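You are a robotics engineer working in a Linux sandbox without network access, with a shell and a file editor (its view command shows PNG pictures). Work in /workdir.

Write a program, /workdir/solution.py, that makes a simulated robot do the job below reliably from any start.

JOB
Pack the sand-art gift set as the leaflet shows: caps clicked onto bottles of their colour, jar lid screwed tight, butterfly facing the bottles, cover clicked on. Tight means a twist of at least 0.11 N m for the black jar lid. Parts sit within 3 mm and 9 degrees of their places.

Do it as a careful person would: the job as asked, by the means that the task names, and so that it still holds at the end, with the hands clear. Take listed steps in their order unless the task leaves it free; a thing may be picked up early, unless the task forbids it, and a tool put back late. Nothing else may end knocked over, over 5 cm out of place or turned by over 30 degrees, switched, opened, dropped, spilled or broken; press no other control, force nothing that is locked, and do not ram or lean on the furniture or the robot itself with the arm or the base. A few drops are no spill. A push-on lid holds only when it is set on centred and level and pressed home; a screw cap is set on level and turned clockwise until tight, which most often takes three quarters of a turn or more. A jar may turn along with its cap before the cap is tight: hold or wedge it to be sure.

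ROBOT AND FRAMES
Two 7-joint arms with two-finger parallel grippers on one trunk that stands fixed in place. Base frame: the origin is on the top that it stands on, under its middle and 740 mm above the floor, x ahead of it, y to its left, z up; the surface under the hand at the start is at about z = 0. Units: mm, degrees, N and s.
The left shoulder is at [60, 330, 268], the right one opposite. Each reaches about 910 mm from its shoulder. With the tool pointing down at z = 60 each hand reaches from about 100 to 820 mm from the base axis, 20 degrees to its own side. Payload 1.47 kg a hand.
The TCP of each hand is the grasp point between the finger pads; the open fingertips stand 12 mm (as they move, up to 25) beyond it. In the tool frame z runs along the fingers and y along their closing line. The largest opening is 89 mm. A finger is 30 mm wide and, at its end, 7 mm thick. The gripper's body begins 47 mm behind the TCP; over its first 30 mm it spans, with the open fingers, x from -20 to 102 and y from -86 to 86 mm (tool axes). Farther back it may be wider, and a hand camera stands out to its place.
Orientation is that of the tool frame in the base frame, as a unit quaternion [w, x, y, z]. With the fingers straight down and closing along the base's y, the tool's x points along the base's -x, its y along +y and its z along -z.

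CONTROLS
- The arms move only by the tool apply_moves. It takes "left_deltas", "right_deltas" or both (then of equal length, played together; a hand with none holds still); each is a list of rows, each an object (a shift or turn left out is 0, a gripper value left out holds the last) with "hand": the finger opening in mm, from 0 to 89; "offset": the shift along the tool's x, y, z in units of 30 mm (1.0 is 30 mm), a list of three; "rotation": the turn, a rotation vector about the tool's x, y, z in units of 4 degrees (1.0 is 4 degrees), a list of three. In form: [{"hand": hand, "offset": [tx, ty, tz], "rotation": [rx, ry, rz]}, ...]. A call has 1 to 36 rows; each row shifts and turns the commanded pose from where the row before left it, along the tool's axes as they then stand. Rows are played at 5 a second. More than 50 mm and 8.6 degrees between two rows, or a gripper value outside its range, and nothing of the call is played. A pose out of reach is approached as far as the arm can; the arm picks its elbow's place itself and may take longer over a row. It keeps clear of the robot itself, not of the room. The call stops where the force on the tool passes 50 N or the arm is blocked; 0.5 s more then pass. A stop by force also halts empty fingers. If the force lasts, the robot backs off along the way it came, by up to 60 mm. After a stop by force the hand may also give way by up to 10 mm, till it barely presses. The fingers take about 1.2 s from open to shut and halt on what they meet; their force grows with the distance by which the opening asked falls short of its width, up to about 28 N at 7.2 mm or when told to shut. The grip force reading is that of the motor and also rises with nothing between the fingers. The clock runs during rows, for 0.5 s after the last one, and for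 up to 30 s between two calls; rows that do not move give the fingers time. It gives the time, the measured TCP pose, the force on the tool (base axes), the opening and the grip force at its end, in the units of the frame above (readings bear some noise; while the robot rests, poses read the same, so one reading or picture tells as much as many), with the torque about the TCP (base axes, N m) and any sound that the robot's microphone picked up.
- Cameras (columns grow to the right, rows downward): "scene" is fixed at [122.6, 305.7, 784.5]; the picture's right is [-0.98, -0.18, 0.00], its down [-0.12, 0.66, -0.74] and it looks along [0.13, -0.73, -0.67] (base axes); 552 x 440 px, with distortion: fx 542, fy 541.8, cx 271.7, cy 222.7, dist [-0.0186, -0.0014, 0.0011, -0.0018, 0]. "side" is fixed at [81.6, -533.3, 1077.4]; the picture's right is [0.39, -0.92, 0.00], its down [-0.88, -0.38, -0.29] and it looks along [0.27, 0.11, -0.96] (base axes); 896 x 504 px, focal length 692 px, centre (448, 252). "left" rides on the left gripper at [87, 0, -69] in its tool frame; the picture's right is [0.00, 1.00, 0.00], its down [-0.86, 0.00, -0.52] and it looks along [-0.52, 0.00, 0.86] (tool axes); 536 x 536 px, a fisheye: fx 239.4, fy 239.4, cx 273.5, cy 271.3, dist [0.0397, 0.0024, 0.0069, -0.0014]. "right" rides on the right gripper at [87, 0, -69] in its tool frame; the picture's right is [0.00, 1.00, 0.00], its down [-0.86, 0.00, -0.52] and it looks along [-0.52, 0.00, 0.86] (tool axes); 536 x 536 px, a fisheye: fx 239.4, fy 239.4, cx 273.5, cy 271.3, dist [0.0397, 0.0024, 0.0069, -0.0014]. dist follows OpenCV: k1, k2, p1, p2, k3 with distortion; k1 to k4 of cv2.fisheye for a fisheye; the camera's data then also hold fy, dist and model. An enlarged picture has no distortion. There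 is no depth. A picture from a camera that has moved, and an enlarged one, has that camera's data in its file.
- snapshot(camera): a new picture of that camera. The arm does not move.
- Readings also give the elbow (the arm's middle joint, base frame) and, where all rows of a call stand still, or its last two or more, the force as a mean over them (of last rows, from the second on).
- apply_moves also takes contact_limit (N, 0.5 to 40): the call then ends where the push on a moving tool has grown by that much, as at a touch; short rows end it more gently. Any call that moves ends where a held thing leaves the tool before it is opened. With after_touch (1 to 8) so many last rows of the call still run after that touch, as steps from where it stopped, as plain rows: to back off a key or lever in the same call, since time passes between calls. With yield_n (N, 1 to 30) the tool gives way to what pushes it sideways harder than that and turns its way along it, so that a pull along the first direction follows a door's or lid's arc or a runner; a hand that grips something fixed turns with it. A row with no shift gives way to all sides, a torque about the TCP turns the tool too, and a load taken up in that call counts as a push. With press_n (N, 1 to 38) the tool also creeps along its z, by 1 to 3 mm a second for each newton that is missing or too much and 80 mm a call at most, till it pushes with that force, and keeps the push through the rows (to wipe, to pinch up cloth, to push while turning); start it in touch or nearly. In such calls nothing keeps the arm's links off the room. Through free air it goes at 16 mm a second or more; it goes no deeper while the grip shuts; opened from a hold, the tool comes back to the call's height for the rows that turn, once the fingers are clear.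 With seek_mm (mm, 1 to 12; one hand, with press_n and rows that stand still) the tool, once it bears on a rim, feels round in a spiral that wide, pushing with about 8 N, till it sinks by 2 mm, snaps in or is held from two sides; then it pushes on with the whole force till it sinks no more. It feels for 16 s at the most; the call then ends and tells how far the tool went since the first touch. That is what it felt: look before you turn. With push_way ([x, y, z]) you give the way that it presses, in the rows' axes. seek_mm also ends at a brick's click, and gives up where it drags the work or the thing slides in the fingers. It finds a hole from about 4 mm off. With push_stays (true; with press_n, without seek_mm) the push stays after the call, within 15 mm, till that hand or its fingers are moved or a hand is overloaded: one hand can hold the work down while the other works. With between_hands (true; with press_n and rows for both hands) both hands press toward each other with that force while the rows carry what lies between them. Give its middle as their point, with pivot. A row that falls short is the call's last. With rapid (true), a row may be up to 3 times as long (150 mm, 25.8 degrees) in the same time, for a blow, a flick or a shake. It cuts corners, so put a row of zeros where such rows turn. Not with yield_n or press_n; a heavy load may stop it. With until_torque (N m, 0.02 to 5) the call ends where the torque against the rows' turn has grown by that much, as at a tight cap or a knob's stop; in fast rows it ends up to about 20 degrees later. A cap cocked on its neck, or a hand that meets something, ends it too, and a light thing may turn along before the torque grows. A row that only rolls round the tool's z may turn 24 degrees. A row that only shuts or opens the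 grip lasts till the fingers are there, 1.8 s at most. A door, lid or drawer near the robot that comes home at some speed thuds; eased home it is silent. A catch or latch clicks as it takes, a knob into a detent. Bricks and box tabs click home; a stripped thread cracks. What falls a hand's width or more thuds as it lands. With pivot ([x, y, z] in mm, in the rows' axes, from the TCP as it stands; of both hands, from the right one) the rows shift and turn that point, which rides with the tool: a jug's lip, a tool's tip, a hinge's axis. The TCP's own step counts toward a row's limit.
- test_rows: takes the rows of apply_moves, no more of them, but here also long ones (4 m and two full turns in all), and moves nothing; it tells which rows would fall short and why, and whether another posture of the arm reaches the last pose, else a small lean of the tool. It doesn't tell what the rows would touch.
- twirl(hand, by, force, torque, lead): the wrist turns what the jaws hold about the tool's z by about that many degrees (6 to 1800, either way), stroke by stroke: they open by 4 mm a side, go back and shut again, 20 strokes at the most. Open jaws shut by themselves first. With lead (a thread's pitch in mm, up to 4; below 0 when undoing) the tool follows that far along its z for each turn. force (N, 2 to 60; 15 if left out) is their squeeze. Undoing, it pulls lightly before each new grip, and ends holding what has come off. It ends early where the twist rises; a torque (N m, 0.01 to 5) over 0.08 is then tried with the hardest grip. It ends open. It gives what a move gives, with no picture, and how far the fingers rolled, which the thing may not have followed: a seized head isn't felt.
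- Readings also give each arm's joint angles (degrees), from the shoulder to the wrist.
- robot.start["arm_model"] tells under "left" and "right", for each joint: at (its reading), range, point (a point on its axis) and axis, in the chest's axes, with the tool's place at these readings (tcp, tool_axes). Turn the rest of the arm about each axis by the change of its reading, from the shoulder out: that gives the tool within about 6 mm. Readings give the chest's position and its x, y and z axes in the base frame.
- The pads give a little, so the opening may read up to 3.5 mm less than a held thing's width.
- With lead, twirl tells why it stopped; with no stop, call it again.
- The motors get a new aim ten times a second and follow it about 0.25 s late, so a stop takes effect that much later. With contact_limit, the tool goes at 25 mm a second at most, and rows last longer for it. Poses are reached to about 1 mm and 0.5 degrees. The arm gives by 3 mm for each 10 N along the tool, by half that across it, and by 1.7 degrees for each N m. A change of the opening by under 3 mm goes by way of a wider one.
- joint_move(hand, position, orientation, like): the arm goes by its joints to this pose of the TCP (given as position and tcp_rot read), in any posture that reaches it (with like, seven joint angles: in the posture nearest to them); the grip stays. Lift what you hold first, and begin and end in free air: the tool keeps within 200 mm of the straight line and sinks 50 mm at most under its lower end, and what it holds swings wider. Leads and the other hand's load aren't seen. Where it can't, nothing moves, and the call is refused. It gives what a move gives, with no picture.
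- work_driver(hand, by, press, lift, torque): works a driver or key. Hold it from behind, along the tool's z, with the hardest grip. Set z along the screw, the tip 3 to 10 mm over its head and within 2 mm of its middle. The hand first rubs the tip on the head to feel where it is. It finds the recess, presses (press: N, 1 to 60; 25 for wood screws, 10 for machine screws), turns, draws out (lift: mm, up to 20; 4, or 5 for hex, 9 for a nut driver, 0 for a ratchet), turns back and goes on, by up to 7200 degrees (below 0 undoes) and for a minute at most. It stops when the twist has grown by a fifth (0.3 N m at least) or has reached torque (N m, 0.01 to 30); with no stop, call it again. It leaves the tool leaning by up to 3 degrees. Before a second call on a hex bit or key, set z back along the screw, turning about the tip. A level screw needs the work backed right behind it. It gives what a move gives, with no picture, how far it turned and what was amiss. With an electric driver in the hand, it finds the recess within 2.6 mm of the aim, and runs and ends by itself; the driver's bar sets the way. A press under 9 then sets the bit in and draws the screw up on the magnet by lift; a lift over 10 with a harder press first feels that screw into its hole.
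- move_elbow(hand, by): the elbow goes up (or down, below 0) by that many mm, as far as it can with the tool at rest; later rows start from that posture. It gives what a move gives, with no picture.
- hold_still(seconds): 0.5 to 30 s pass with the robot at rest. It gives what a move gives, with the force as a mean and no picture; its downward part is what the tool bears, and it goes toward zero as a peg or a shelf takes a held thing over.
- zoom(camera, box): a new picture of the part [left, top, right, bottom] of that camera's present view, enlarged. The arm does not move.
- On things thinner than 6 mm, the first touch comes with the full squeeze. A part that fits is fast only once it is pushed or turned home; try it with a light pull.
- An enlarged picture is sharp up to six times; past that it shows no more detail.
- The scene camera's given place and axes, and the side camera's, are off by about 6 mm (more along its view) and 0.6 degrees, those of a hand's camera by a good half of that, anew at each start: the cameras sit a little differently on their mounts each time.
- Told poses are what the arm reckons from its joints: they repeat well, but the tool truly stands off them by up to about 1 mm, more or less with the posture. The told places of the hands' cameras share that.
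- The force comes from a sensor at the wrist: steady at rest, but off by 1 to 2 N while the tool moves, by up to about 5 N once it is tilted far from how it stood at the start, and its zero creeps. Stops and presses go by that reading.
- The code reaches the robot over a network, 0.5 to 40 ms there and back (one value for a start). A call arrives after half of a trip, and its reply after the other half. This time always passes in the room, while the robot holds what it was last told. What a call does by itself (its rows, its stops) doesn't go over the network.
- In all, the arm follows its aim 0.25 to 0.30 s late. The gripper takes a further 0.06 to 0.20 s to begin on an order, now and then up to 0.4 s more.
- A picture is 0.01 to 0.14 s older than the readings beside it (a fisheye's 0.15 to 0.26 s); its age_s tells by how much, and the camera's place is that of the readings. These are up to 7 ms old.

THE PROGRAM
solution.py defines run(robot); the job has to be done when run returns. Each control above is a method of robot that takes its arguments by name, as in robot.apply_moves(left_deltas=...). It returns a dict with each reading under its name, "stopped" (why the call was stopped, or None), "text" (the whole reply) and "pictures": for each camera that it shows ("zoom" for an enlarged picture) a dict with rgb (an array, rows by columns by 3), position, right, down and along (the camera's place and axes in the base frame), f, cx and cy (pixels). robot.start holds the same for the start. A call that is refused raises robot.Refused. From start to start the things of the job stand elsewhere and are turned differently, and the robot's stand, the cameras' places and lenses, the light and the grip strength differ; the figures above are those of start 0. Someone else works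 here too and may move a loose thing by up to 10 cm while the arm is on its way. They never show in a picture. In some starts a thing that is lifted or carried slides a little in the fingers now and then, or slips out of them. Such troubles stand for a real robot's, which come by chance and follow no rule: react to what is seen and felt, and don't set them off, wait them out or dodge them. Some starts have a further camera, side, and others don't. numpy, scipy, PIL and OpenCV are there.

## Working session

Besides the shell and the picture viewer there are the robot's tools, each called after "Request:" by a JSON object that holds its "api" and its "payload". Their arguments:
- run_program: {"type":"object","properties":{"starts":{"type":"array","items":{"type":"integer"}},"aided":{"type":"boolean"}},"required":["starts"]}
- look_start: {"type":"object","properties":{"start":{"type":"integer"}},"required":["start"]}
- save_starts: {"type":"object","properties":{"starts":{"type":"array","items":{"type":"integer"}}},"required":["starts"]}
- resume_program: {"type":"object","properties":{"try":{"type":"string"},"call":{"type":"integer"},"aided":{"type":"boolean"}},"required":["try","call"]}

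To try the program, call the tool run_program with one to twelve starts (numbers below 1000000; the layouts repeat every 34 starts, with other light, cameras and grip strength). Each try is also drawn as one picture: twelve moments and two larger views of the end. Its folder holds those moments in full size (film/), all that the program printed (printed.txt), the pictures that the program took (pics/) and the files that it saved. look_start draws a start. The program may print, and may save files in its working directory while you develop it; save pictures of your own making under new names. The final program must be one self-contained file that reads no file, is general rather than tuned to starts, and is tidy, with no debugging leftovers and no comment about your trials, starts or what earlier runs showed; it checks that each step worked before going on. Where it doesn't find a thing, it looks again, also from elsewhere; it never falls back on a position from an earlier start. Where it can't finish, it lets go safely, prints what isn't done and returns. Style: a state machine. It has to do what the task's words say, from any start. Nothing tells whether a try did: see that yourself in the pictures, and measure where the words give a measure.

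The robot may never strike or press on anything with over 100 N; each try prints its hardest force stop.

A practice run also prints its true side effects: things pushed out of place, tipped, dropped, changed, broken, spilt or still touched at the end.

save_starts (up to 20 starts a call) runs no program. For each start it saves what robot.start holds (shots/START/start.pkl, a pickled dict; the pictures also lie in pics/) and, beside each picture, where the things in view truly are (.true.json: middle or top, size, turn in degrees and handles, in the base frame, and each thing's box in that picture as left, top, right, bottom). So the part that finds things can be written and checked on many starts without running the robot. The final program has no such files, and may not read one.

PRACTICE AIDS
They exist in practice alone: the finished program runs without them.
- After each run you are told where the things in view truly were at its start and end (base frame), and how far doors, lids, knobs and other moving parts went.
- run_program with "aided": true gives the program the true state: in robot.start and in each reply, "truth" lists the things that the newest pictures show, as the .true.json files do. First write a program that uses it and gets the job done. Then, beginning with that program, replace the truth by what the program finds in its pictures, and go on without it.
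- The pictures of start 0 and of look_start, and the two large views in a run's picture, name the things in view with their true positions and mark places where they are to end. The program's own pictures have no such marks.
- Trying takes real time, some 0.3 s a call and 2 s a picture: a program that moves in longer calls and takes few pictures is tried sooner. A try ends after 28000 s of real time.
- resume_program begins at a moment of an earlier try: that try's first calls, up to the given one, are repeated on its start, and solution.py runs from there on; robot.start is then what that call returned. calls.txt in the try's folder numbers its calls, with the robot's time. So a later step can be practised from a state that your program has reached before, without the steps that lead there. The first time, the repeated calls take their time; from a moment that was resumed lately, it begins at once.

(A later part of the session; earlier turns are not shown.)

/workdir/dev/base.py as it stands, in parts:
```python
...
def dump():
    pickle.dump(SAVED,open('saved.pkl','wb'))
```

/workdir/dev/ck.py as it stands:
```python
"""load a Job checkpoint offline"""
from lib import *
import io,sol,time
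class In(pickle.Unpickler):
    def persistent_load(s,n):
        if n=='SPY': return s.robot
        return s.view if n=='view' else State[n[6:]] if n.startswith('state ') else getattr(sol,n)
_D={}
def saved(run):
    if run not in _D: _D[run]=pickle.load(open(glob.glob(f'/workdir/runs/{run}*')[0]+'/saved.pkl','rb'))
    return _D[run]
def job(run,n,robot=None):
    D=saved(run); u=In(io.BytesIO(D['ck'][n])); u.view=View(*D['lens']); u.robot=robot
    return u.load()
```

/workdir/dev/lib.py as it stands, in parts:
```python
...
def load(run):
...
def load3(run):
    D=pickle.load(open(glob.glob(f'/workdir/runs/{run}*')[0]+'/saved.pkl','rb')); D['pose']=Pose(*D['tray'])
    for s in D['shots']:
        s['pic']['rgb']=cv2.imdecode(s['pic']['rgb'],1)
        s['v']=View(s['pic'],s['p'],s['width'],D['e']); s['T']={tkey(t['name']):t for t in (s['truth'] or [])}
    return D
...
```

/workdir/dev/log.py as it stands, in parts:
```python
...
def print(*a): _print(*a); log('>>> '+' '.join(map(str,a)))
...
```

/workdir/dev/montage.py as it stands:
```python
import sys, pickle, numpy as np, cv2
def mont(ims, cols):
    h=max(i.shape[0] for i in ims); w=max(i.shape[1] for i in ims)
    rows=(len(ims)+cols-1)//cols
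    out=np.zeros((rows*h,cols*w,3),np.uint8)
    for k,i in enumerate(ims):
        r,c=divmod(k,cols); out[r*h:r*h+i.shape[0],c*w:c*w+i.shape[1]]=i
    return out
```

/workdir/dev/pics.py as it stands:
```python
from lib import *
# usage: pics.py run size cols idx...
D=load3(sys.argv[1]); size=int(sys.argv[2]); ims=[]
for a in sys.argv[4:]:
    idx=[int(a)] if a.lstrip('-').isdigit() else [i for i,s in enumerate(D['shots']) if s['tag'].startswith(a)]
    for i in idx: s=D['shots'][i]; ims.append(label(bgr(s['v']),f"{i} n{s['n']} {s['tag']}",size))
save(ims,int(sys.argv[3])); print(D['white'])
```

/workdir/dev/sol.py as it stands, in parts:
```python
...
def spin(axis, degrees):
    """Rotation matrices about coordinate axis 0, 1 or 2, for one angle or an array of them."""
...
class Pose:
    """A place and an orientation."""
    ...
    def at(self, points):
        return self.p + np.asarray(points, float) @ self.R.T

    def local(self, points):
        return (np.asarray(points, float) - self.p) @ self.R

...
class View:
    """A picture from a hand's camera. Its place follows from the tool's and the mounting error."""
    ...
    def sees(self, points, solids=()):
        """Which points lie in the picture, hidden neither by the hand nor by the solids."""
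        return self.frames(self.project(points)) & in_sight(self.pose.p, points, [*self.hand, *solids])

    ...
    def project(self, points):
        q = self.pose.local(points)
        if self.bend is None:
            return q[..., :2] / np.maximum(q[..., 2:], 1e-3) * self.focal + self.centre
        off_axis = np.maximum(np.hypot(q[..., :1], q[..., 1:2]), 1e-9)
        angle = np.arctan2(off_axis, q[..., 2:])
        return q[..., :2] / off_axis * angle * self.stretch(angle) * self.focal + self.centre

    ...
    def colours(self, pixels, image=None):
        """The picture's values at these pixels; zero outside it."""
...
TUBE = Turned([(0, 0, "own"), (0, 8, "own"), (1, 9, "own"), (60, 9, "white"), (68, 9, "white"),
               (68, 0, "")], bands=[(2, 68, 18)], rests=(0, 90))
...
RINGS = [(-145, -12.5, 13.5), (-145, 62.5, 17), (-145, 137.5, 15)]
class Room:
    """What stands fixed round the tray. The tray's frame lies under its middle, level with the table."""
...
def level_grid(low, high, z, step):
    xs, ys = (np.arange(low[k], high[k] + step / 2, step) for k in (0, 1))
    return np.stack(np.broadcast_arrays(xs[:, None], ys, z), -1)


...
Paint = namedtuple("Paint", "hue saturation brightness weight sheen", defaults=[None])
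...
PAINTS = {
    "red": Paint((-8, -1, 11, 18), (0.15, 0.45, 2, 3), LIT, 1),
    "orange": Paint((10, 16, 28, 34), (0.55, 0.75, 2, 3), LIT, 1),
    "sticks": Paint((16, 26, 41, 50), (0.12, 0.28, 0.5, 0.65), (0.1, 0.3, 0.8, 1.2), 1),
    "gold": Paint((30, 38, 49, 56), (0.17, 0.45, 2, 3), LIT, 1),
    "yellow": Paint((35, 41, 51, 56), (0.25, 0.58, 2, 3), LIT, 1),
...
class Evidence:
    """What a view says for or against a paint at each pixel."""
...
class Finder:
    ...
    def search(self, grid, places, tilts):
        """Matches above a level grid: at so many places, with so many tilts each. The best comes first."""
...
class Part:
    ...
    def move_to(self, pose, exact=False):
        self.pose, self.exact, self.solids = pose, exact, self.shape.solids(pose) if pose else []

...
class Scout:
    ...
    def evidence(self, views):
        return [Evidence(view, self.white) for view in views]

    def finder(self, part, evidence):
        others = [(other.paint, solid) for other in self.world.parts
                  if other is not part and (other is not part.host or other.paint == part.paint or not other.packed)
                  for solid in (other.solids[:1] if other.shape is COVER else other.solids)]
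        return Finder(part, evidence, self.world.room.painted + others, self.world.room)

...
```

```bash
cd /workdir/dev; cat > tl.py <<'E'
from lib import *
REC=pickle.load(open('tube.pkl','rb'))
for D in REC:
    D['room']=Room(Pose(*D['tray']))
    for s in D['shots']:
        s['pic']['rgb']=cv2.imdecode(s['pic']['rgb'],1); s['v']=View(s['pic'],s['p'],s['width'],D['e'])
        t=s['T']['tube']
        if t['tilt']<3: s['true']=Pose(np.array(t['centre'])-[0,0,34])
        else:
            R=spin(2,t['yaw']+90)@spin(1,t['tilt']); s['true']=Pose(np.array(t['centre'])-R@TUBE.middle,R)
E
cat > t3.py <<'E'
from tl import *
for D in REC:
    for s in D['shots']:
        if s['tag'][:4]=='SURV' and s['i']>30: continue
        v=s['v']; pose=s['true']; d=np.linalg.norm(v.pose.p-pose.at(TUBE.middle))
        if d>400: continue
        e=Evidence(v,D['white'])
        pts=pose.at([(6*np.cos(a),6*np.sin(a),z) for a in np.arange(0,6.28,.3) for z in np.arange(22,50,2)])
        m=v.sees(pts)
        if m.mean()<.9: continue
        h=v.colours(v.project(pts),e.hsv); 
        rgb=v.colours(v.project(pts)).mean(0)/D['white']; mean=cv2.cvtColor(rgb[None,None].astype(np.float32),cv2.COLOR_RGB2HSV)[0,0]
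        g=D['room'].tray.at(level_grid((-330,-300),(-230,300),0,10)).reshape(-1,3); g=g[v.sees(g,D['room'].furniture)]
        tb=np.median(v.colours(v.project(g),e.hsv),0) if len(g)>10 else ''
        print(D['run'][-3:],s['i'],s['tag'][:4],f'd{d:.0f} t{pose.tilt:.0f}','H',np.percentile(h[:,0],(15,50,85)).round(),'S',np.percentile(h[:,1],(15,50,85)),'V',np.percentile(h[:,2],(15,50,85)),'table',tb)
E
python3 t3.py
```

```text
136 8 SURV d327 t0 H [39. 42. 50.] S [0.12 0.25 0.29] V [0.54 0.59 0.79] table [40.17  0.11  1.36]
136 9 SURV d268 t0 H [-7.  8. 33.] S [0.01 0.01 0.02] V [1.33 1.43 1.46] table [41.19  0.12  1.09]
136 10 SURV d366 t0 H [37. 39. 43.] S [0.24 0.33 0.36] V [0.5  0.56 0.65] table [39.95  0.11  1.27]
139 7 SURV d383 t0 H [32. 34. 37.] S [0.19 0.29 0.32] V [0.69 0.71 0.75] table [40.76  0.11  1.12]
139 10 SURV d379 t0 H [32. 34. 37.] S [0.24 0.29 0.31] V [0.73 0.77 0.82] table [41.46  0.12  1.21]
139 11 SURV d265 t0 H [30. 41. 50.] S [0.02 0.03 0.04] V [1.38 1.48 1.54] table [43.88  0.12  1.18]
139 12 SURV d300 t0 H [35. 38. 41.] S [0.11 0.21 0.29] V [0.64 0.73 0.97] table [41.    0.11  1.38]
139 120 INSP d186 t0 H [34. 35. 37.] S [0.32 0.35 0.37] V [0.79 0.9  1.01] table [45.88  0.16  1.04]
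139 121 INSP d187 t0 H [36. 39. 42.] S [0.29 0.33 0.37] V [0.44 0.55 0.7 ] table [43.88  0.1   1.13]
139 122 APPR d166 t0 H [36. 39. 41.] S [0.27 0.33 0.37] V [0.51 0.64 0.8 ] table [43.82  0.13  1.1 ]
139 123 APPR d166 t0 H [36. 39. 45.] S [0.21 0.3  0.36] V [0.57 0.66 0.84] table [41.14  0.11  1.4 ]
139 126 CHEC d165 t0 H [31. 32. 33.] S [0.27 0.32 0.35] V [0.71 0.83 0.97] table 
140 7 SURV d357 t0 H [34. 36. 39.] S [0.27 0.33 0.36] V [0.59 0.69 0.83] table [42.26  0.11  1.12]
140 10 SURV d290 t0 H [25. 34. 37.] S [0.02 0.18 0.29] V [0.84 0.98 1.51] table [42.4   0.11  1.2 ]
140 12 SURV d384 t0 H [36. 39. 43.] S [0.25 0.33 0.37] V [0.62 0.68 0.86] table [42.26  0.11  1.38]
140 137 INSP d181 t0 H [34. 35. 37.] S [0.32 0.35 0.38] V [0.48 0.59 0.66] table [41.05  0.11  1.07]
140 138 INSP d181 t0 H [33. 33. 35.] S [0.35 0.37 0.39] V [0.81 0.87 0.93] table [43.41  0.13  1.06]
140 139 APPR d153 t0 H [33. 35. 36.] S [0.32 0.38 0.39] V [0.55 0.68 0.81] table [42.95  0.12  1.01]
140 140 APPR d153 t0 H [34. 34. 36.] S [0.32 0.35 0.37] V [0.64 0.76 0.93] table [43.31  0.13  1.15]
140 143 CHEC d153 t0 H [32. 33. 34.] S [0.3  0.33 0.36] V [0.75 0.84 0.93] table 
145 8 SURV d374 t90 H [31. 33. 34.] S [0.29 0.32 0.35] V [0.88 0.97 1.05] table [43.5   0.14  1.2 ]
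145 9 SURV d314 t90 H [31. 33. 34.] S [0.27 0.31 0.34] V [0.83 1.   1.04] table [43.31  0.13  1.17]
145 10 SURV d367 t90 H [32. 34. 37.] S [0.27 0.33 0.35] V [0.69 0.86 0.98] table [43.22  0.13  1.21]
146 8 SURV d350 t0 H [35. 36. 40.] S [0.22 0.29 0.33] V [0.62 0.69 0.88] table [40.41  0.13  1.21]
146 9 SURV d293 t0 H [33. 36. 40.] S [0.04 0.16 0.28] V [0.85 1.04 1.37] table [40.97  0.13  1.15]
146 10 SURV d331 t0 H [34. 35. 39.] S [0.21 0.32 0.37] V [0.55 0.64 0.79] table [40.44  0.13  1.17]
146 148 INSP d189 t0 H [33. 35. 36.] S [0.31 0.36 0.38] V [0.62 0.72 0.84] table [42.74  0.13  1.05]
146 149 INSP d189 t0 H [35. 36. 37.] S [0.35 0.39 0.41] V [0.46 0.56 0.64] table [40.78  0.12  1.08]
146 150 APPR d175 t0 H [32. 34. 36.] S [0.26 0.33 0.37] V [0.66 0.79 0.93] table [42.65  0.13  1.07]
146 151 APPR d175 t0 H [33. 34. 37.] S [0.19 0.34 0.36] V [0.79 0.85 0.99] table [41.63  0.13  1.13]
146 154 CHEC d174 t0 H [31. 32. 33.] S [0.24 0.31 0.35] V [0.72 0.82 0.94] table 
147 11 SURV d307 t0 H [36. 37. 40.] S [0.22 0.3  0.35] V [0.72 0.86 0.99] table [46.4   0.15  1.14]
147 12 SURV d257 t0 H [51. 57. 70.] S [0.01 0.02 0.02] V [1.47 1.5  1.52] table [44.97  0.11  1.4 ]
147 13 SURV d291 t0 H [37. 39. 44.] S [0.15 0.28 0.32] V [0.63 0.73 0.96] table 
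150 9 SURV d278 t0 H [ 36.  43. 253.] S [0.02 0.09 0.2 ] V [0.61 0.74 1.56] table [39.6   0.12  1.23]
150 10 SURV d384 t0 H [36. 38. 41.] S [0.22 0.27 0.31] V [0.52 0.54 0.58] table [40.65  0.11  1.23]
151 7 SURV d391 t0 H [33. 34. 36.] S [0.21 0.26 0.29] V [0.63 0.69 0.73] table [44.26  0.13  1.03]
151 11 SURV d276 t0 H [34. 40. 49.] S [0.02 0.11 0.17] V [0.82 1.   1.5 ] table [43.09  0.12  1.23]
151 13 SURV d356 t0 H [35. 37. 40.] S [0.23 0.28 0.31] V [0.63 0.74 0.89] table [46.15  0.13  1.24]
151 133 INSP d187 t0 H [35. 37. 40.] S [0.26 0.31 0.35] V [0.52 0.64 0.87] table [46.74  0.13  1.23]
151 134 INSP d188 t0 H [34. 35. 37.] S [0.28 0.31 0.35] V [0.89 0.96 1.04] table 
151 135 APPR d173 t0 H [37. 40. 43.] S [0.21 0.28 0.34] V [0.55 0.67 0.81] table [45.37  0.13  1.19]
151 138 CHEC d172 t0 H [34. 37. 38.] S [0.25 0.32 0.35] V [0.51 0.59 0.65] table 
168 7 SURV d368 t0 H [34. 36. 40.] S [0.2  0.33 0.35] V [0.62 0.72 0.82] table [43.52  0.12  1.15]
168 10 SURV d328 t0 H [33. 34. 35.] S [0.21 0.32 0.36] V [0.75 0.85 0.95] table [43.52  0.13  1.22]
168 11 SURV d288 t0 H [37. 42. 47.] S [0.03 0.14 0.19] V [0.68 0.86 1.71] table [45.44  0.15  1.15]
168 12 SURV d349 t0 H [34. 36. 39.] S [0.23 0.3  0.34] V [0.59 0.66 0.81] table [43.51  0.12  1.45]
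170 8 SURV d322 t0 H [41. 44. 55.] S [0.13 0.21 0.28] V [0.52 0.62 0.85] table [43.95  0.09  1.33]
170 9 SURV d260 t0 H [202. 203. 206.] S [0.03 0.06 0.08] V [1.32 1.45 1.47] table [44.6   0.1   1.09]
170 127 INSP d181 t0 H [35. 36. 40.] S [0.27 0.31 0.34] V [0.57 0.75 0.83] table [44.24  0.1   1.17]
170 128 INSP d180 t0 H [33. 34. 35.] S [0.3  0.36 0.4 ] V [0.72 0.82 0.92] table 
170 129 APPR d165 t0 H [35. 37. 54.] S [0.13 0.27 0.32] V [0.53 0.63 0.85] table [44.79  0.1   1.11]
170 130 APPR d165 t0 H [35. 37. 52.] S [0.12 0.28 0.31] V [0.6  0.68 0.87] table [47.66  0.12  1.05]
170 133 CHEC d165 t0 H [36. 37. 42.] S [0.16 0.3  0.34] V [0.52 0.64 0.79] table 
179 8 SURV d367 t90 H [32. 33. 34.] S [0.28 0.31 0.32] V [0.86 0.95 1.05] table [41.99  0.13  1.19]
179 9 SURV d302 t90 H [33. 34. 35.] S [0.29 0.32 0.34] V [0.89 1.01 1.12] table [42.23  0.13  1.17]
179 10 SURV d353 t90 H [32. 33. 35.] S [0.25 0.33 0.35] V [0.67 0.86 1.01] table [41.57  0.12  1.19]
179 142 INSP d181 t90 H [31. 33. 34.] S [0.28 0.31 0.32] V [0.88 0.94 1.06] table [43.45  0.15  1.02]
179 143 INSP d173 t90 H [32. 34. 35.] S [0.25 0.33 0.35] V [0.86 1.   1.11] table [42.31  0.13  1.07]
179 160 INSP d182 t90 H [31. 33. 34.] S [0.28 0.31 0.33] V [0.9  0.96 1.08] table [44.12  0.15  1.05]
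179 161 INSP d181 t90 H [33. 35. 37.] S [0.33 0.35 0.37] V [0.6  0.76 0.94] table [41.64  0.12  1.11]
179 164 APPR d138 t90 H [32. 34. 35.] S [0.25 0.32 0.34] V [0.72 0.89 0.98] table [42.41  0.13  1.06]
179 165 APPR d138 t90 H [32. 33. 35.] S [0.27 0.3  0.33] V [0.76 0.87 1.  ] table [42.68  0.13  1.16]
179 167 INSP d180 t90 H [33. 35. 37.] S [0.32 0.37 0.38] V [0.72 1.01 1.17] table 
179 168 INSP d180 t90 H [33. 34. 35.] S [0.28 0.33 0.38] V [0.97 1.12 1.21] table 
180 8 SURV d346 t0 H [35. 36. 41.] S [0.21 0.31 0.35] V [0.64 0.73 0.92] table [42.99  0.13  1.22]
180 9 SURV d287 t0 H [35. 38. 47.] S [0.02 0.14 0.26] V [0.81 1.03 1.44] table [43.9   0.12  1.16]
180 10 SURV d326 t0 H [35. 36. 41.] S [0.2  0.34 0.39] V [0.53 0.62 0.81] table [42.97  0.12  1.17]
180 132 INSP d184 t0 H [34. 35. 36.] S [0.31 0.37 0.4 ] V [0.59 0.76 0.84] table [45.45  0.14  1.05]
180 133 INSP d183 t0 H [35. 37. 38.] S [0.33 0.39 0.42] V [0.46 0.56 0.64] table [43.88  0.12  1.08]
180 134 APPR d168 t0 H [33. 34. 37.] S [0.23 0.33 0.36] V [0.73 0.79 0.92] table [45.61  0.14  1.07]
180 135 APPR d168 t0 H [34. 34. 40.] S [0.16 0.3  0.33] V [0.72 0.75 0.97] table [44.88  0.13  1.12]
180 138 CHEC d168 t0 H [32. 33. 34.] S [0.21 0.31 0.35] V [0.67 0.78 1.03] table 
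181 11 SURV d314 t0 H [35. 37. 56.] S [0.06 0.29 0.34] V [0.73 0.88 1.01] table [46.1   0.14  1.15]
181 12 SURV d268 t0 H [36. 45. 54.] S [0.02 0.02 0.03] V [1.52 1.54 1.58] table [42.69  0.11  1.39]
181 13 SURV d300 t0 H [36. 38. 43.] S [0.12 0.24 0.28] V [0.63 0.71 0.97] table 
181 135 INSP d189 t0 H [34. 35. 36.] S [0.31 0.34 0.36] V [0.79 0.95 1.1 ] table 
181 136 INSP d189 t0 H [36. 39. 42.] S [0.27 0.31 0.35] V [0.5  0.59 0.72] table [42.41  0.09  1.47]
181 137 APPR d174 t0 H [39. 41. 43.] S [0.24 0.27 0.3 ] V [0.52 0.59 0.67] table 
181 140 CHEC d172 t0 H [31. 33. 34.] S [0.26 0.3  0.34] V [0.7  0.77 0.88] table 
184 9 SURV d284 t0 H [27. 37. 40.] S [0.02 0.14 0.18] V [0.63 0.74 1.59] table [41.56  0.12  1.25]
184 10 SURV d390 t0 H [37. 39. 44.] S [0.14 0.28 0.31] V [0.48 0.52 0.61] table [41.66  0.11  1.23]
184 128 INSP d194 t0 H [34. 35. 37.] S [0.25 0.3  0.33] V [0.8  0.93 0.98] table [44.69  0.14  1.35]
184 129 INSP d192 t0 H [34. 35. 36.] S [0.21 0.26 0.31] V [0.74 0.81 1.01] table 
184 130 APPR d187 t0 H [35. 36. 40.] S [0.1  0.29 0.35] V [0.73 0.94 1.16] table 
184 131 APPR d187 t0 H [35. 37. 42.] S [0.11 0.28 0.31] V [0.71 0.78 1.03] table [43.41  0.12  1.16]
184 134 CHEC d179 t0 H [31. 32. 34.] S [0.25 0.31 0.35] V [0.74 0.82 1.  ] table 
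202 7 SURV d372 t0 H [33. 34. 37.] S [0.22 0.3  0.34] V [0.65 0.72 0.83] table [41.85  0.11  1.16]
202 10 SURV d322 t0 H [33. 34. 35.] S [0.15 0.31 0.35] V [0.75 0.86 1.1 ] table [42.82  0.12  1.2 ]
202 12 SURV d342 t0 H [36. 37. 40.] S [0.23 0.29 0.34] V [0.6  0.7  0.87] table [42.52  0.12  1.42]
202 143 INSP d181 t0 H [35. 38. 40.] S [0.3  0.35 0.37] V [0.45 0.56 0.65] table [41.11  0.1   1.24]
202 144 INSP d181 t0 H [33. 34. 35.] S [0.31 0.35 0.37] V [0.72 0.81 0.93] table [44.9   0.15  0.95]
202 145 APPR d160 t0 H [34. 37. 39.] S [0.33 0.35 0.37] V [0.54 0.64 0.73] table [42.63  0.12  1.  ]
202 146 APPR d160 t0 H [33. 35. 39.] S [0.31 0.33 0.38] V [0.59 0.71 0.76] table [42.17  0.11  1.37]
202 149 CHEC d159 t0 H [34. 37. 38.] S [0.32 0.37 0.41] V [0.47 0.54 0.62] table [41.59  0.1   1.19]
```

```bash
cd /workdir/dev; cat > t4.py <<'E'
from tl import *
# colours of confusers
for D in REC[::2]:
    room=D['room']; out={}
    for s in D['shots'][:7]:
        v=s['v']
        if v.bend is None: continue
        e=Evidence(v,D['white'])
        for name,pts in dict(traytop=[(x,y,34) for x in (-62,-15,42) for y in range(-90,91,10)], holder=[(x,y,32) for x in (-156,-134) for y in range(222,295,6)], ring=[(-145+(r-2)*np.cos(a),y+(r-2)*np.sin(a),29) for x,y,r in RINGS for a in np.arange(0,6.2,.5)], matside=[(-209.3,y,5) for y in range(-300,340,20)]).items():
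            p=room.tray.at(pts); p=p[v.sees(p)&(np.linalg.norm(p-v.pose.p,axis=1)<400)]
            if len(p): out.setdefault(name,[]).append(v.colours(v.project(p),e.hsv))
    print(D['run'],*[f"{n} H{np.percentile(np.vstack(h)[:,0],(20,50,80)).round()} S{np.percentile(np.vstack(h)[:,1],(20,50,80))} V{np.percentile(np.vstack(h)[:,2],(20,50,80))}" for n,h in out.items()],sep='\n   ')
E
python3 t4.py
```

```text
033_start136
   traytop H[39. 40. 42.] S[0.1  0.11 0.11] V[1.44 1.56 1.72]
   holder H[32. 40. 57.] S[0.37 0.41 0.47] V[0.65 0.79 1.23]
   ring H[ 32.  33. 121.] S[0.14 0.35 0.41] V[0.68 0.85 1.03]
   matside H[107. 136. 155.] S[0.04 0.05 0.06] V[0.85 0.92 1.07]
033_start140
   traytop H[41. 42. 43.] S[0.08 0.09 0.1 ] V[1.47 1.57 1.85]
   holder H[33. 48. 57.] S[0.37 0.46 0.5 ] V[0.53 0.83 1.33]
   ring H[ 32.  34. 144.] S[0.08 0.34 0.42] V[0.72 0.91 1.07]
   matside H[ 90. 142. 162.] S[0.05 0.06 0.06] V[0.84 0.92 1.  ]
033_start146
   traytop H[38. 40. 42.] S[0.09 0.1  0.11] V[1.46 1.56 1.9 ]
   holder H[32. 47. 57.] S[0.37 0.45 0.49] V[0.51 0.86 1.36]
   ring H[ 32.  33. 132.] S[0.08 0.35 0.41] V[0.76 0.94 1.06]
   matside H[ 97. 137. 157.] S[0.04 0.05 0.06] V[0.89 0.95 1.01]
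033_start150
   traytop H[36. 40. 42.] S[0.06 0.08 0.1 ] V[1.47 1.56 1.83]
   holder H[34. 43. 57.] S[0.34 0.45 0.52] V[0.48 0.87 1.3 ]
   ring H[ 33.  35. 105.] S[0.09 0.34 0.41] V[0.74 0.91 1.09]
   matside H[120. 144. 158.] S[0.04 0.05 0.06] V[0.85 0.96 1.01]
033_start168
   traytop H[40. 42. 44.] S[0.1  0.11 0.12] V[1.5  1.59 1.88]
   holder H[33. 43. 57.] S[0.37 0.46 0.49] V[0.54 0.84 1.37]
   ring H[31. 33. 68.] S[0.14 0.37 0.44] V[0.72 0.9  1.01]
   matside H[101. 138. 154.] S[0.05 0.06 0.06] V[0.87 0.97 1.01]
035_start145
036_start179
   traytop H[39. 41. 43.] S[0.08 0.1  0.11] V[1.51 1.58 1.98]
   holder H[33. 44. 57.] S[0.37 0.47 0.51] V[0.53 0.8  1.29]
   ring H[31. 33. 84.] S[0.1  0.35 0.41] V[0.72 0.88 1.05]
   matside H[103. 126. 156.] S[0.05 0.05 0.06] V[0.9  0.94 0.99]
036_start181
   traytop H[41. 43. 45.] S[0.08 0.09 0.1 ] V[1.48 1.57 1.85]
   holder H[33. 51. 58.] S[0.35 0.4  0.48] V[0.52 0.83 1.34]
   ring H[ 33.  35. 153.] S[0.08 0.33 0.41] V[0.7  0.87 1.01]
   matside H[ 52. 130. 158.] S[0.05 0.06 0.1 ] V[0.74 0.9  0.97]
036_start202
   traytop H[38. 40. 42.] S[0.08 0.09 0.1 ] V[1.48 1.57 1.89]
   holder H[33. 43. 57.] S[0.37 0.45 0.5 ] V[0.52 0.89 1.37]
   ring H[29. 32. 46.] S[0.14 0.37 0.44] V[0.71 0.9  1.02]
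   matside H[119. 147. 160.] S[0.04 0.05 0.06] V[0.87 0.97 1.02]
```

```bash
cd /workdir/dev; cat > t5.py <<'E'
from ck import *
import sol
# build survey cases for the tube: (job after survey, views, truth)
CASES=[]
for run in ['033_start136','033_start139','033_start140','033_start146','033_start150','033_start151','036_start170','036_start179','036_start180','036_start181','036_start184','036_start202']:
    D=load3(run); S=D['shots']; ns=sorted(saved(run)['ck']); i=0; k=0
    while i<len(S):
        if S[i]['tag'].startswith('SURVEY') and i+7<=len(S):
            grp=S[i:i+7]; i+=7
            after=[n for n in ns if n>=grp[-1]['n']]
            t=next((s['T']['tube'] for s in grp if 'tube' in s['T']),None)
            if t and after and (k==0 or run=='036_start179' and k in (3,5)):
                CASES.append(dict(run=run,ck=saved(run)['ck'][after[0]],lens=saved(run)['lens'],t=t,shots=[dict(pic=dict(s['pic'],rgb=cv2.imencode('.png',s['pic']['rgb'])[1]),p=s['p'],width=s['width']) for s in grp]))
            k+=1
        else: i+=1
    sol_=_D=None
pickle.dump(CASES,open('tubesurvey.pkl','wb')); print(len(CASES))
E
cat > t6.py <<'E'
from ck import *
import sol
V={'old':PAINTS['sticks'],
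 'a':Paint((18,28,41,48),(0.14,0.27,0.45,0.58),(0.1,0.3,1.2,1.6),1),
 'b':Paint((18,28,41,50),(0.12,0.25,0.45,0.58),(0.1,0.3,1.15,1.5),1)}
for C in pickle.load(open('tubesurvey.pkl','rb')):
    u=In(io.BytesIO(C['ck'])); u.view=View(*C['lens']); u.robot=None; J=u.load()
    views=[View(dict(s['pic'],rgb=cv2.imdecode(s['pic']['rgb'],1)),s['p'],s['width'],J.arm.mount_error) for s in C['shots']]
    tube=next(p for p in J.parts if p.name=='tube'); room=J.world.room
    if tube.packed: continue
    for p in J.parts:
        if not p.packed and isinstance(p.shape,Turned): p.move_to(None)
    grid=room.tray.at(level_grid((-400, -335), (280, 400), 0, 5))
    for name in sys.argv[1:]:
        PAINTS['sticks']=V[name]
        ms=J.scout.finder(tube,J.scout.evidence(views)).search(grid,10,2)
        d=[np.linalg.norm(m.pose.at(TUBE.middle)-C['t']['centre']) for m in ms]
        good=[m for m,x in zip(ms,d) if x<14][:1]; bad=[m for m,x in zip(ms,d) if x>35 and m.share>0.05][:3]
        print(C['run'][-3:],name,'true',[f"{m.score:.0f}/{m.share:.2f} t{m.pose.tilt:.0f} d{np.linalg.norm(m.pose.at(TUBE.middle)-C['t']['centre']):.0f}" for m in good],'false',[f'{m.score:.0f}/{m.share:.2f}@{room.tray.local(m.pose.at(TUBE.middle)).round()}' for m in bad],flush=True)
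E
python3 t5.py && time python3 t6.py old a b
```

```text
14
136 old true ['162/0.34 t0 d2'] false []
136 a true ['149/0.31 t0 d2'] false ['13/0.05@[-144.  130.   46.]']
136 b true ['183/0.38 t0 d2'] false ['16/0.06@[62. 84. 21.]', '14/0.06@[-144.  129.   46.]']
139 old true ['335/0.41 t0 d1'] false ['114/0.25@[ 144. -195.   11.]', '4/0.06@[ 145. -193.   34.]']
139 a true ['329/0.40 t0 d1'] false ['85/0.15@[ 65. -92.  10.]', '67/0.21@[-138.  138.   46.]', '51/0.28@[ 174. -187.   10.]']
139 b true ['407/0.49 t0 d1'] false ['200/0.37@[ 143. -197.   11.]', '97/0.17@[ 66. -92.  11.]', '69/0.22@[-138.  138.   46.]']
140 old true ['447/0.59 t0 d0'] false ['74/0.14@[ 111. -278.   -1.]']
140 a true ['455/0.60 t0 d0'] false ['70/0.12@[ 64. -93.   9.]', '44/0.07@[-80. 106.  46.]']
140 b true ['514/0.67 t0 d1'] false ['136/0.20@[ 115. -280.   -6.]', '76/0.13@[ 63. -94.  11.]', '50/0.08@[-80. 106.  46.]']
146 old true ['419/0.61 t0 d1'] false ['55/0.15@[ 146. -193.   16.]', '37/0.11@[ 125. -234.   34.]', '5/0.09@[ 131. -191.   34.]']
146 a true ['412/0.60 t0 d1'] false ['111/0.46@[-135.  129.   46.]', '107/0.19@[ 66. -92.   8.]', '63/0.12@[-80. 107.  46.]']
146 b true ['474/0.68 t0 d1'] false ['108/0.45@[-135.  129.   46.]', '94/0.17@[ 66. -92.   8.]', '73/0.30@[ 161. -185.   11.]']
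150 old true ['122/0.26 t0 d3'] false []
150 a true ['113/0.24 t0 d3'] false ['78/0.15@[ 65. -93.  14.]']
150 b true ['172/0.36 t0 d3'] false ['81/0.16@[ 64. -94.  15.]']
151 old true ['186/0.31 t0 d1'] false []
151 a true ['181/0.30 t0 d1'] false ['20/0.08@[-135.  130.   46.]']
151 b true ['237/0.39 t0 d1'] false ['44/0.08@[ 69. -91.  16.]', '20/0.07@[-135.  130.   46.]']
170 old true ['126/0.28 t0 d2'] false []
170 a true ['116/0.26 t0 d2'] false ['50/0.17@[-135.  130.   46.]']
170 b true ['146/0.32 t0 d2'] false ['47/0.16@[-136.  129.   46.]']
179 old true ['292/0.18 t88 d8'] false []
179 a true ['1165/0.73 t90 d8'] false ['62/0.11@[ 66. -92.   8.]', '45/0.25@[-146.   60.   29.]', '26/0.07@[-135.  131.   22.]']
179 b true ['1279/0.78 t92 d8'] false ['75/0.13@[ 65. -92.   9.]', '48/0.27@[-146.   59.   30.]']
179 old true ['58/0.05 t80 d13'] false ['75/0.26@[-138.  131.   46.]', '55/0.21@[22. 61. 46.]', '53/0.32@[-143.   67.   46.]']
179 a true ['845/0.69 t90 d1'] false ['144/0.41@[-134.  131.   46.]', '52/0.43@[-146.   65.   28.]', '44/0.32@[-143.   61.   46.]']
179 b true ['926/0.75 t90 d1'] false ['146/0.40@[-134.  131.   46.]', '73/0.10@[-63. -95.   4.]', '54/0.46@[-145.   65.   26.]']
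179 old true [] false ['79/0.28@[-144.  141.   46.]', '27/0.41@[-153.  262.   23.]', '6/0.07@[-156.  257.   46.]']
179 a true ['1318/0.52 t89 d1'] false ['94/0.33@[-145.  142.   46.]', '66/0.30@[-147.   77.   46.]', '50/0.36@[-149.   63.   35.]']
179 b true ['1329/0.53 t89 d10'] false ['97/0.34@[-145.  142.   46.]', '68/0.31@[-147.   77.   46.]', '53/0.24@[-149.   76.   46.]']
180 old true ['466/0.63 t0 d1'] false ['72/0.24@[ 132. -180.   10.]', '12/0.15@[ 130. -191.   34.]']
180 a true ['463/0.62 t0 d1'] false ['85/0.15@[ 66. -92.   9.]', '51/0.15@[-140.  137.   46.]', '50/0.22@[ 131. -177.   10.]']
180 b true ['520/0.70 t0 d1'] false ['119/0.25@[ 138. -195.   13.]', '87/0.15@[ 65. -93.   9.]', '61/0.37@[-147.   59.   33.]']
181 old true ['328/0.40 t0 d3'] false []
181 a true ['348/0.42 t0 d3'] false ['84/0.16@[ 64. -92.  11.]', '71/0.26@[-134.  129.   46.]', '47/0.09@[-81. 106.  46.]']
181 b true ['412/0.49 t0 d3'] false ['90/0.16@[ 65. -92.  11.]', '59/0.23@[-135.  131.   46.]', '55/0.10@[-81. 106.  46.]']
184 old true ['131/0.28 t0 d2'] false ['43/0.05@[-140.  -95.   46.]']
184 a true ['122/0.27 t0 d4'] false ['51/0.12@[ 65. -92.  13.]', '28/0.08@[-138.  138.   46.]']
184 b true ['178/0.37 t0 d2'] false ['40/0.09@[ 65. -93.  15.]', '28/0.08@[-137.  138.   46.]']
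202 old true ['452/0.51 t0 d0'] false []
202 a true ['476/0.53 t0 d0'] false ['69/0.12@[ 65. -91.  12.]']
202 b true ['564/0.63 t0 d0'] false ['65/0.11@[ 65. -92.  12.]']
real	1m34.242s
user	1m31.247s
sys	0m2.295s
```

```bash
cd /workdir/runs; cat 036_*/log.txt | awk '/^\[/{st=$0} /^  inspect/{print st " :: " $0}' | sed -E 's/^\[[^]]*\] //' | awk '{for(i=1;i<=NF;i++) if($i ~ /^paint=/){p=substr($i,7)}; print p, $0}' | sort -n | head -40 | cut -c1-150
```

```text
-0.70 INSPECT tube ::   inspect err[ 106.1 -106.    38.3] tilt 6/90 edges=0.28 paint=-0.70
-0.21 INSPECT tube ::   inspect err[ 0.4  0.3 -0.8] tilt 87/90 edges=0.63 paint=-0.21
0.00 INSPECT tube ::   inspect err[ 6.1 -1.2 -2.4] tilt 93/90 edges=0.57 paint=0.00
0.00 INSPECT tube ::   inspect err[-62.2 456.4   3. ] tilt 79/90 edges=0.24 paint=0.00
0.00 INSPECT tube ::   inspect err[-75.3 450.5  -8.8] tilt 105/90 edges=0.92 paint=0.00
0.16 INSPECT tube ::   inspect err[-76.1 456.1  -2.1] tilt 94/90 edges=0.79 paint=0.16
0.21 INSPECT tube ::   inspect err[-0.  -0.   0.4] tilt 90/90 edges=0.70 paint=0.21
0.24 INSPECT tube ::   inspect err[ 0.7  0.1 -0.4] tilt 0/0 edges=0.83 paint=0.24
0.32 INSPECT tube ::   inspect err[100.5 256.   10.3] tilt 80/90 edges=0.17 paint=0.32
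0.37 INSPECT tube ::   inspect err[ 0.1 -0.4  1.1] tilt 1/0 edges=0.55 paint=0.37
0.38 PLAN red bottle ::   inspect tube err[-0.9 -1.8  0.9] tilt 3/0 edges=0.59 paint=0.38
0.41 INSPECT tube ::   inspect err[ 96.6 267.1  45.7] tilt 7/90 edges=0.33 paint=0.41
0.46 INSPECT yellow bottle ::   inspect err[-197.   105.4   23.4] tilt 4/90 edges=0.30 paint=0.46
0.50 INSPECT lid ::   inspect err[ 0.1 -0.1 -0.2] tilt 2/0 edges=0.93 paint=0.50
0.53 INSPECT brush ::   inspect err[ 0.1 -1.7  0.3] tilt 0/0 edges=0.80 paint=0.53
0.54 INSPECT blue bottle ::   inspect err[ 0.  -0.7  0.9] tilt 0/0 edges=0.83 paint=0.54
0.55 INSPECT lid ::   inspect err[-0.3 -0.3 -0.4] tilt 1/0 edges=0.93 paint=0.55
0.55 INSPECT tube ::   inspect err[ 0.9 -0.3 -0.5] tilt 0/0 edges=0.46 paint=0.55
0.57 INSPECT jar ::   inspect err[ 0.5 -0.   0.5] tilt 1/0 edges=0.82 paint=0.57
0.57 INSPECT tube ::   inspect err[ 0.3  0.1 -0.5] tilt 0/0 edges=0.50 paint=0.57
0.57 PLAN green bottle ::   inspect lid err[-0.3 -0.5 -0.5] tilt 1/0 edges=0.90 paint=0.57
0.59 INSPECT jar ::   inspect err[-0.6 -0.8  0.1] tilt 1/0 edges=0.69 paint=0.59
0.64 INSPECT lid ::   inspect err[ 0.4  0.1 -0.1] tilt 1/0 edges=0.90 paint=0.64
0.65 INSPECT funnel ::   inspect err[-0.2 -0.6 -0.7] tilt 68/68 edges=0.92 paint=0.65
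0.67 INSPECT yellow bottle ::   inspect err[ 0.5 -0.  -0.7] tilt 0/0 edges=0.86 paint=0.67
0.68 INSPECT lid ::   inspect err[-1.1 -2.7 -7.8] tilt 9/31 edges=0.52 paint=0.68
0.69 INSPECT jar ::   inspect err[ 0.3 -0.1  0.5] tilt 1/0 edges=0.77 paint=0.69
0.69 INSPECT tube ::   inspect err[ 0.  -0.4 -0.6] tilt 0/0 edges=0.64 paint=0.69
0.70 INSPECT jar ::   inspect err[-0.4 -0.5  0.3] tilt 1/0 edges=0.76 paint=0.70
0.71 INSPECT jar ::   inspect err[ 0.4 -1.   2.3] tilt 1/0 edges=0.72 paint=0.71
0.72 INSPECT yellow bottle ::   inspect err[ 0.1 -0.6 -0.1] tilt 0/0 edges=0.88 paint=0.72
0.73 INSPECT jar ::   inspect err[ 0.2 -0.2 -0.1] tilt 1/0 edges=0.71 paint=0.73
0.73 INSPECT pink bottle ::   inspect err[-0.4 -0.6  0.5] tilt 0/0 edges=0.81 paint=0.73
0.75 INSPECT brush ::   inspect err[-0.3 -0.6  1.5] tilt 0/0 edges=0.86 paint=0.75
0.77 INSPECT jar ::   inspect err[ 0.3 -0.1  0.6] tilt 1/0 edges=0.78 paint=0.77
0.78 INSPECT brush ::   inspect err[0.6 0.  0.2] tilt 0/0 edges=0.87 paint=0.78
0.78 INSPECT funnel ::   inspect err[0.8 0.2 0.5] tilt 1/0 edges=0.90 paint=0.78
0.78 INSPECT green bottle ::   inspect err[ 0.2  0.6 -0.4] tilt 0/0 edges=0.86 paint=0.78
0.78 PLAN blue cap ::   inspect brush err[ 0.2 -0.   0.1] tilt 0/0 edges=0.87 paint=0.78
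0.78 PLAN green bottle ::   inspect brush err[ 0.  -0.5  0.1] tilt 0/0 edges=0.76 paint=0.78
```

```bash
cd /workdir/runs; sed -n 1,60p 036_start170/log.txt | cut -c1-170; echo ......; grep -n "tilt 9/31" 036_*/log.txt; grep -A40 "tilt 9/31" 036_start181/log.txt | cut -c1-190
```

```text
[0 p0 t0 cpu0] FIND_TRAY 
  tray [ 416. -406.    0.] [0. 0. 0.] score=0.88
[0 p0 t0 cpu0] CALIBRATE 
  calibrated [ 416.08 -414.32    0.06] [ 0.    0.   -0.28] share=0.53 error=[ 2.77  2.07  5.31 -0.16  0.07  0.23]
[26 p7 t33 cpu1] SURVEY 
    red bottle [-110. -284.   39.] err[-0.7 -0.1 -0.2] tilt 0/0
    yellow bottle [ -48. -168.   39.] err[-201.3  107.5   24.8] tilt 0/90
    green bottle [-110.   38.   39.] err[ 0.3 -0.2 -0.2] tilt 0/0
    blue bottle [-176.   77.   39.] err[-0.4 -0.  -0.2] tilt 0/0
    pink bottle [-210. -271.   39.] err[-1.6  0.4 -0.2] tilt 0/0
    red cap [-116. -168.   25.] err[-0.2 -0.8 -0.2] tilt 0/0
    yellow cap [  35. -307.   25.] err[-0.4 -2.  -0.2] tilt 0/0
    green cap [  30. -133.   26.] err[ 0.6 -0.3  1.5] tilt 11/0
    blue cap [-253.   -5.   14.] err[1.3 1.3 1.2] tilt 10/0
    pink cap [-130.  -75.   25.] err[-0.2 -0.3 -0.2] tilt 0/0
    jar [ 145. -272.   19.] err[ 192.6 -101.2  -13.8] tilt 88/0
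    lid [ -38. -280.   18.] err[-0.5 -1.6  0.3] tilt 0/0
    funnel [-240. -121.   22.] err[ 0.4 -0.2  0.1] tilt 0/0
    tube [-187.  305.   46.] err[0.3 2.2 0.3] tilt 0/0
    brush [-145.  -12.   47.] err[-0.  -0.9  0.3] tilt 0/0
    card [-144.  260.   51.] err[ 1.   0.6 -0.2] tilt 0/0
    cover [  4. 199. 106.]
[49 p14 t56 cpu14] CHOOSE 
[49 p14 t56 cpu14] INSPECT red bottle
  inspect err[-0.6 -0.4 -0.2] tilt 0/0 edges=0.73 paint=0.86
  settled err[-0.6 -0.4 -0.2] tilt 0/0 
[57 p16 t79 cpu15] PLAN red bottle
  plan move=c52 h11 w28 p10 t10/10 r16/8 lift40/50 open38 seat doubtful=cover
  inspect cover [ 421.3 -208.7   12. ] tilt 4 edges=0.65 paint=0.97
  settled cover [ 420.3 -214.6   12.2] tilt 0 
  plan move=c52 h11 w28 p10 t10/10 r16/8 lift40/50 open38 seat doubtful=None
[63 p18 t88 cpu17] APPROACH red bottle
  refit err[-0.8 -1.2 -0.2] tilt 0/0 edges=0.81 paint=0.86 shift=[-0.19 -0.74  0.02]
  gone shares={'yellow bottle': 0.0, 'pink bottle': 0.87, 'red cap': 0.89, 'yellow cap': 0.9, 'green cap': 0.0, 'pink cap': 0.0, 'lid': 0.96, 'funnel': 0.55}
[68 p20 t94 cpu18] TAKE red bottle
  grasp err[-1.8 -1.2 -0.2] tilt 0/0 width=28.10 wanted=28 force=[0.2 0.  0.7]
[75 p20 t103 cpu18] CARRY red bottle
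  in hand err[ 0.3 -2.   0.7] tilt 0/0 unmoved=0.81 share=0.81 x=[ 0.5   0.12  0.25 -0.18 -0.05]
[79 p21 t107 cpu18] INSERT red bottle
  in hand err[-0.6 -1.5  0.7] tilt 0/0 unmoved=0.75 share=0.75 x=[0.58 0.12 0.24 0.07 0.01]
  seat share=0.90 x=[-0.03  0.28]
  insert err[ 0.4 -1.9 -0.1] tilt 0/0 short=0.35 force=[-0.1  0.   0.9] sounds=
[87 p22 t116 cpu18] RELEASE red bottle
[89 p22 t119 cpu18] CHECK red bottle
  refit err[ 0.6 -1.8 -0.1] tilt 0/0 edges=0.80 paint=0.77 shift=[0.16 0.63 0.35]
  packed err[ 0.5 -2.4 -0.4] tilt 0/0 
[91 p23 t120 cpu18] CHOOSE red bottle
[91 p23 t120 cpu18] INSPECT yellow bottle
  inspect err[-197.   105.4   23.4] tilt 4/90 edges=0.30 paint=0.46
>>> INSPECT, yellow bottle: not where it was seen
[97 p25 t127 cpu19] RECOVER yellow bottle
[98 p25 t130 cpu19] SURVEY yellow bottle
    yellow bottle [ 153. -277.   14.] err[-0.1 -1.7  0.4] tilt 89/90
    green bottle [-110.   38.   39.] err[-0.2 -0.6 -0.2] tilt 0/0
    blue bottle [-177.   77.   39.] err[-1.1 -0.3 -0.2] tilt 0/0
    pink bottle [-210. -272.   39.] err[-1.7  0.1 -0.2] tilt 0/0
    red cap [-117. -167.   25.] err[-0.5 -0.7 -0.2] tilt 0/0
    yellow cap [  35. -307.   25.] err[-0.8 -2.1 -0.2] tilt 0/0
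    green cap [  28. -134.   25.] err[-0.5 -1.2 -0.2] tilt 0/0
    blue cap [-254.   -6.   14.] err[0.2 1.1 0.9] tilt 7/0
......
036_start181/log.txt:339:  inspect err[-1.1 -2.7 -7.8] tilt 9/31 edges=0.52 paint=0.68
  inspect err[-1.1 -2.7 -7.8] tilt 9/31 edges=0.52 paint=0.68
  settled err[-0.6 -1.  -8.8] tilt 0/31 
[600 p122 t790 cpu116] PLAN lid
  plan move=c513 h40 w40 p10 t10/10 r454/8 lift50/50 open50 seat doubtful=None
[600 p122 t790 cpu117] APPROACH lid
  refit err[-1.1  0.6 -8.8] tilt 0/31 edges=0.55 paint=0.74 shift=[-0.5  1.6  0. ]
  gone shares={'tube': 0.0, 'brush': 0.11}
[608 p124 t803 cpu118] TAKE lid
  grasp err[-1.1 -0.4 -9.8] tilt 0/31 width=40.00 wanted=40.40 force=[-1.9 -1.2  1.4]
[615 p124 t812 cpu118] CARRY lid
    !! joint_move refused: it found no way there; nothing moved
    !! joint_move refused: it found no way there; nothing moved
  in hand err[-2.4 -0.9 -9.8] tilt 0/31 unmoved=0.29 share=0.38 x=[-0.99 -0.05 -0.06  5.51  0.05]
[624 p125 t823 cpu119] INSERT lid
  in hand err[-1.9 -0.3 -9.5] tilt 0/31 unmoved=0.43 share=0.44 x=[-0.71  0.03  0.02  2.99 -0.01]
  seat share=0.81 x=[-1.01  1.69]
  insert err[ -2.9  -1.2 -10.7] tilt 0/3 short=-1.01 force=[ 1.7 -0.3  5.8] sounds=
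[632 p126 t832 cpu119] RELEASE lid
[634 p126 t835 cpu119] SCREW lid
  refit err[-3.8 -1.5 -1.8] tilt 0/11 edges=0.79 paint=0.91 shift=[ 0.07  1.59 -0.01]
  grasp err[ 0.2 -3.5 -4.8] tilt 0/23 width=40.80 wanted=40.40 force=[ 0.  -0.2 -0.4]
  stroke press=10 until=0.07 turned=149.77 twist=0.02 force=[-2.7  1.   9.8] dz=[ 1.23  1.46 -8.27] q7=77.10 reached=False
  stroke press=10 until=0.07 turned=149.56 twist=0.02 force=[-1.  -2.3  9.9] dz=[ 2.13  0.16 -0.47] q7=76.50 reached=False
  stroke press=10 until=0.07 turned=150.03 twist=0.02 force=[-1.3 -0.9  9.1] dz=[ 1.53  1.26 -2.37] q7=77.30 reached=False
    !! apply_moves stopped: stopped in row 14 (right hand): the torque grew by the amount asked; the commanded pose is now the measured one
  stroke press=10 until=0.07 turned=87.71 twist=0.01 force=[ 0.8 -0.5  1. ] dz=[-0.67 -0.04 -2.77] q7=14.70 reached=True
    !! apply_moves stopped: stopped in row 11 (right hand): the torque grew by the amount asked; the commanded pose is now the measured one
  stroke press=19 until=0.19 turned=28.85 twist=0.01 force=[-0.6 -0.6  1.6] dz=[ 2.13  0.56 -2.48] q7=-44.40 reached=True
[668 p127 t906 cpu119] CHECK lid
  refit err[-1.7 -2.3 -0.2] tilt 1/0 edges=0.94 paint=0.95 shift=[ 1.23  0.79 -0.48]
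  packed err[-2.9 -3.   0.2] tilt 0/0 
[670 p128 t907 cpu120] CHOOSE lid
[670 p128 t907 cpu120] INSPECT funnel
  inspect err[ 0.7 -1.1  1.5] tilt 1/0 edges=0.89 paint=0.86
  settled err[ 0.4 -1.4  0.9] tilt 0/0 
[676 p130 t913 cpu121] PLAN funnel
  plan move=c36 h4 w40 p10 t10/10 r18/7 lift40/50 open50 seat doubtful=None
[676 p130 t913 cpu122] APPROACH funnel
  refit err[-1.  -1.3  0.9] tilt 0/0 edges=0.91 paint=0.88 shift=[-1.37  0.07 -0.05]
  gone shares={'brush': 0.76}
[681 p132 t919 cpu123] TAKE funnel
```

```bash
cd /workdir/dev; grep -n " lid " ../runs/036_start181/log.txt | head -8 | cut -c1-150; python3 pics.py 036_start181 440 3 'INSPECT lid' 'APPROACH lid' 'CARRY lid' 'INSERT lid' 'SCREW lid' 'CHECK lid'
```

```text
17:    lid [-215. -200.    9.] err[ 0.  -4.4 -6.5] tilt 10/31
[123.01 116.98 106.03]
```

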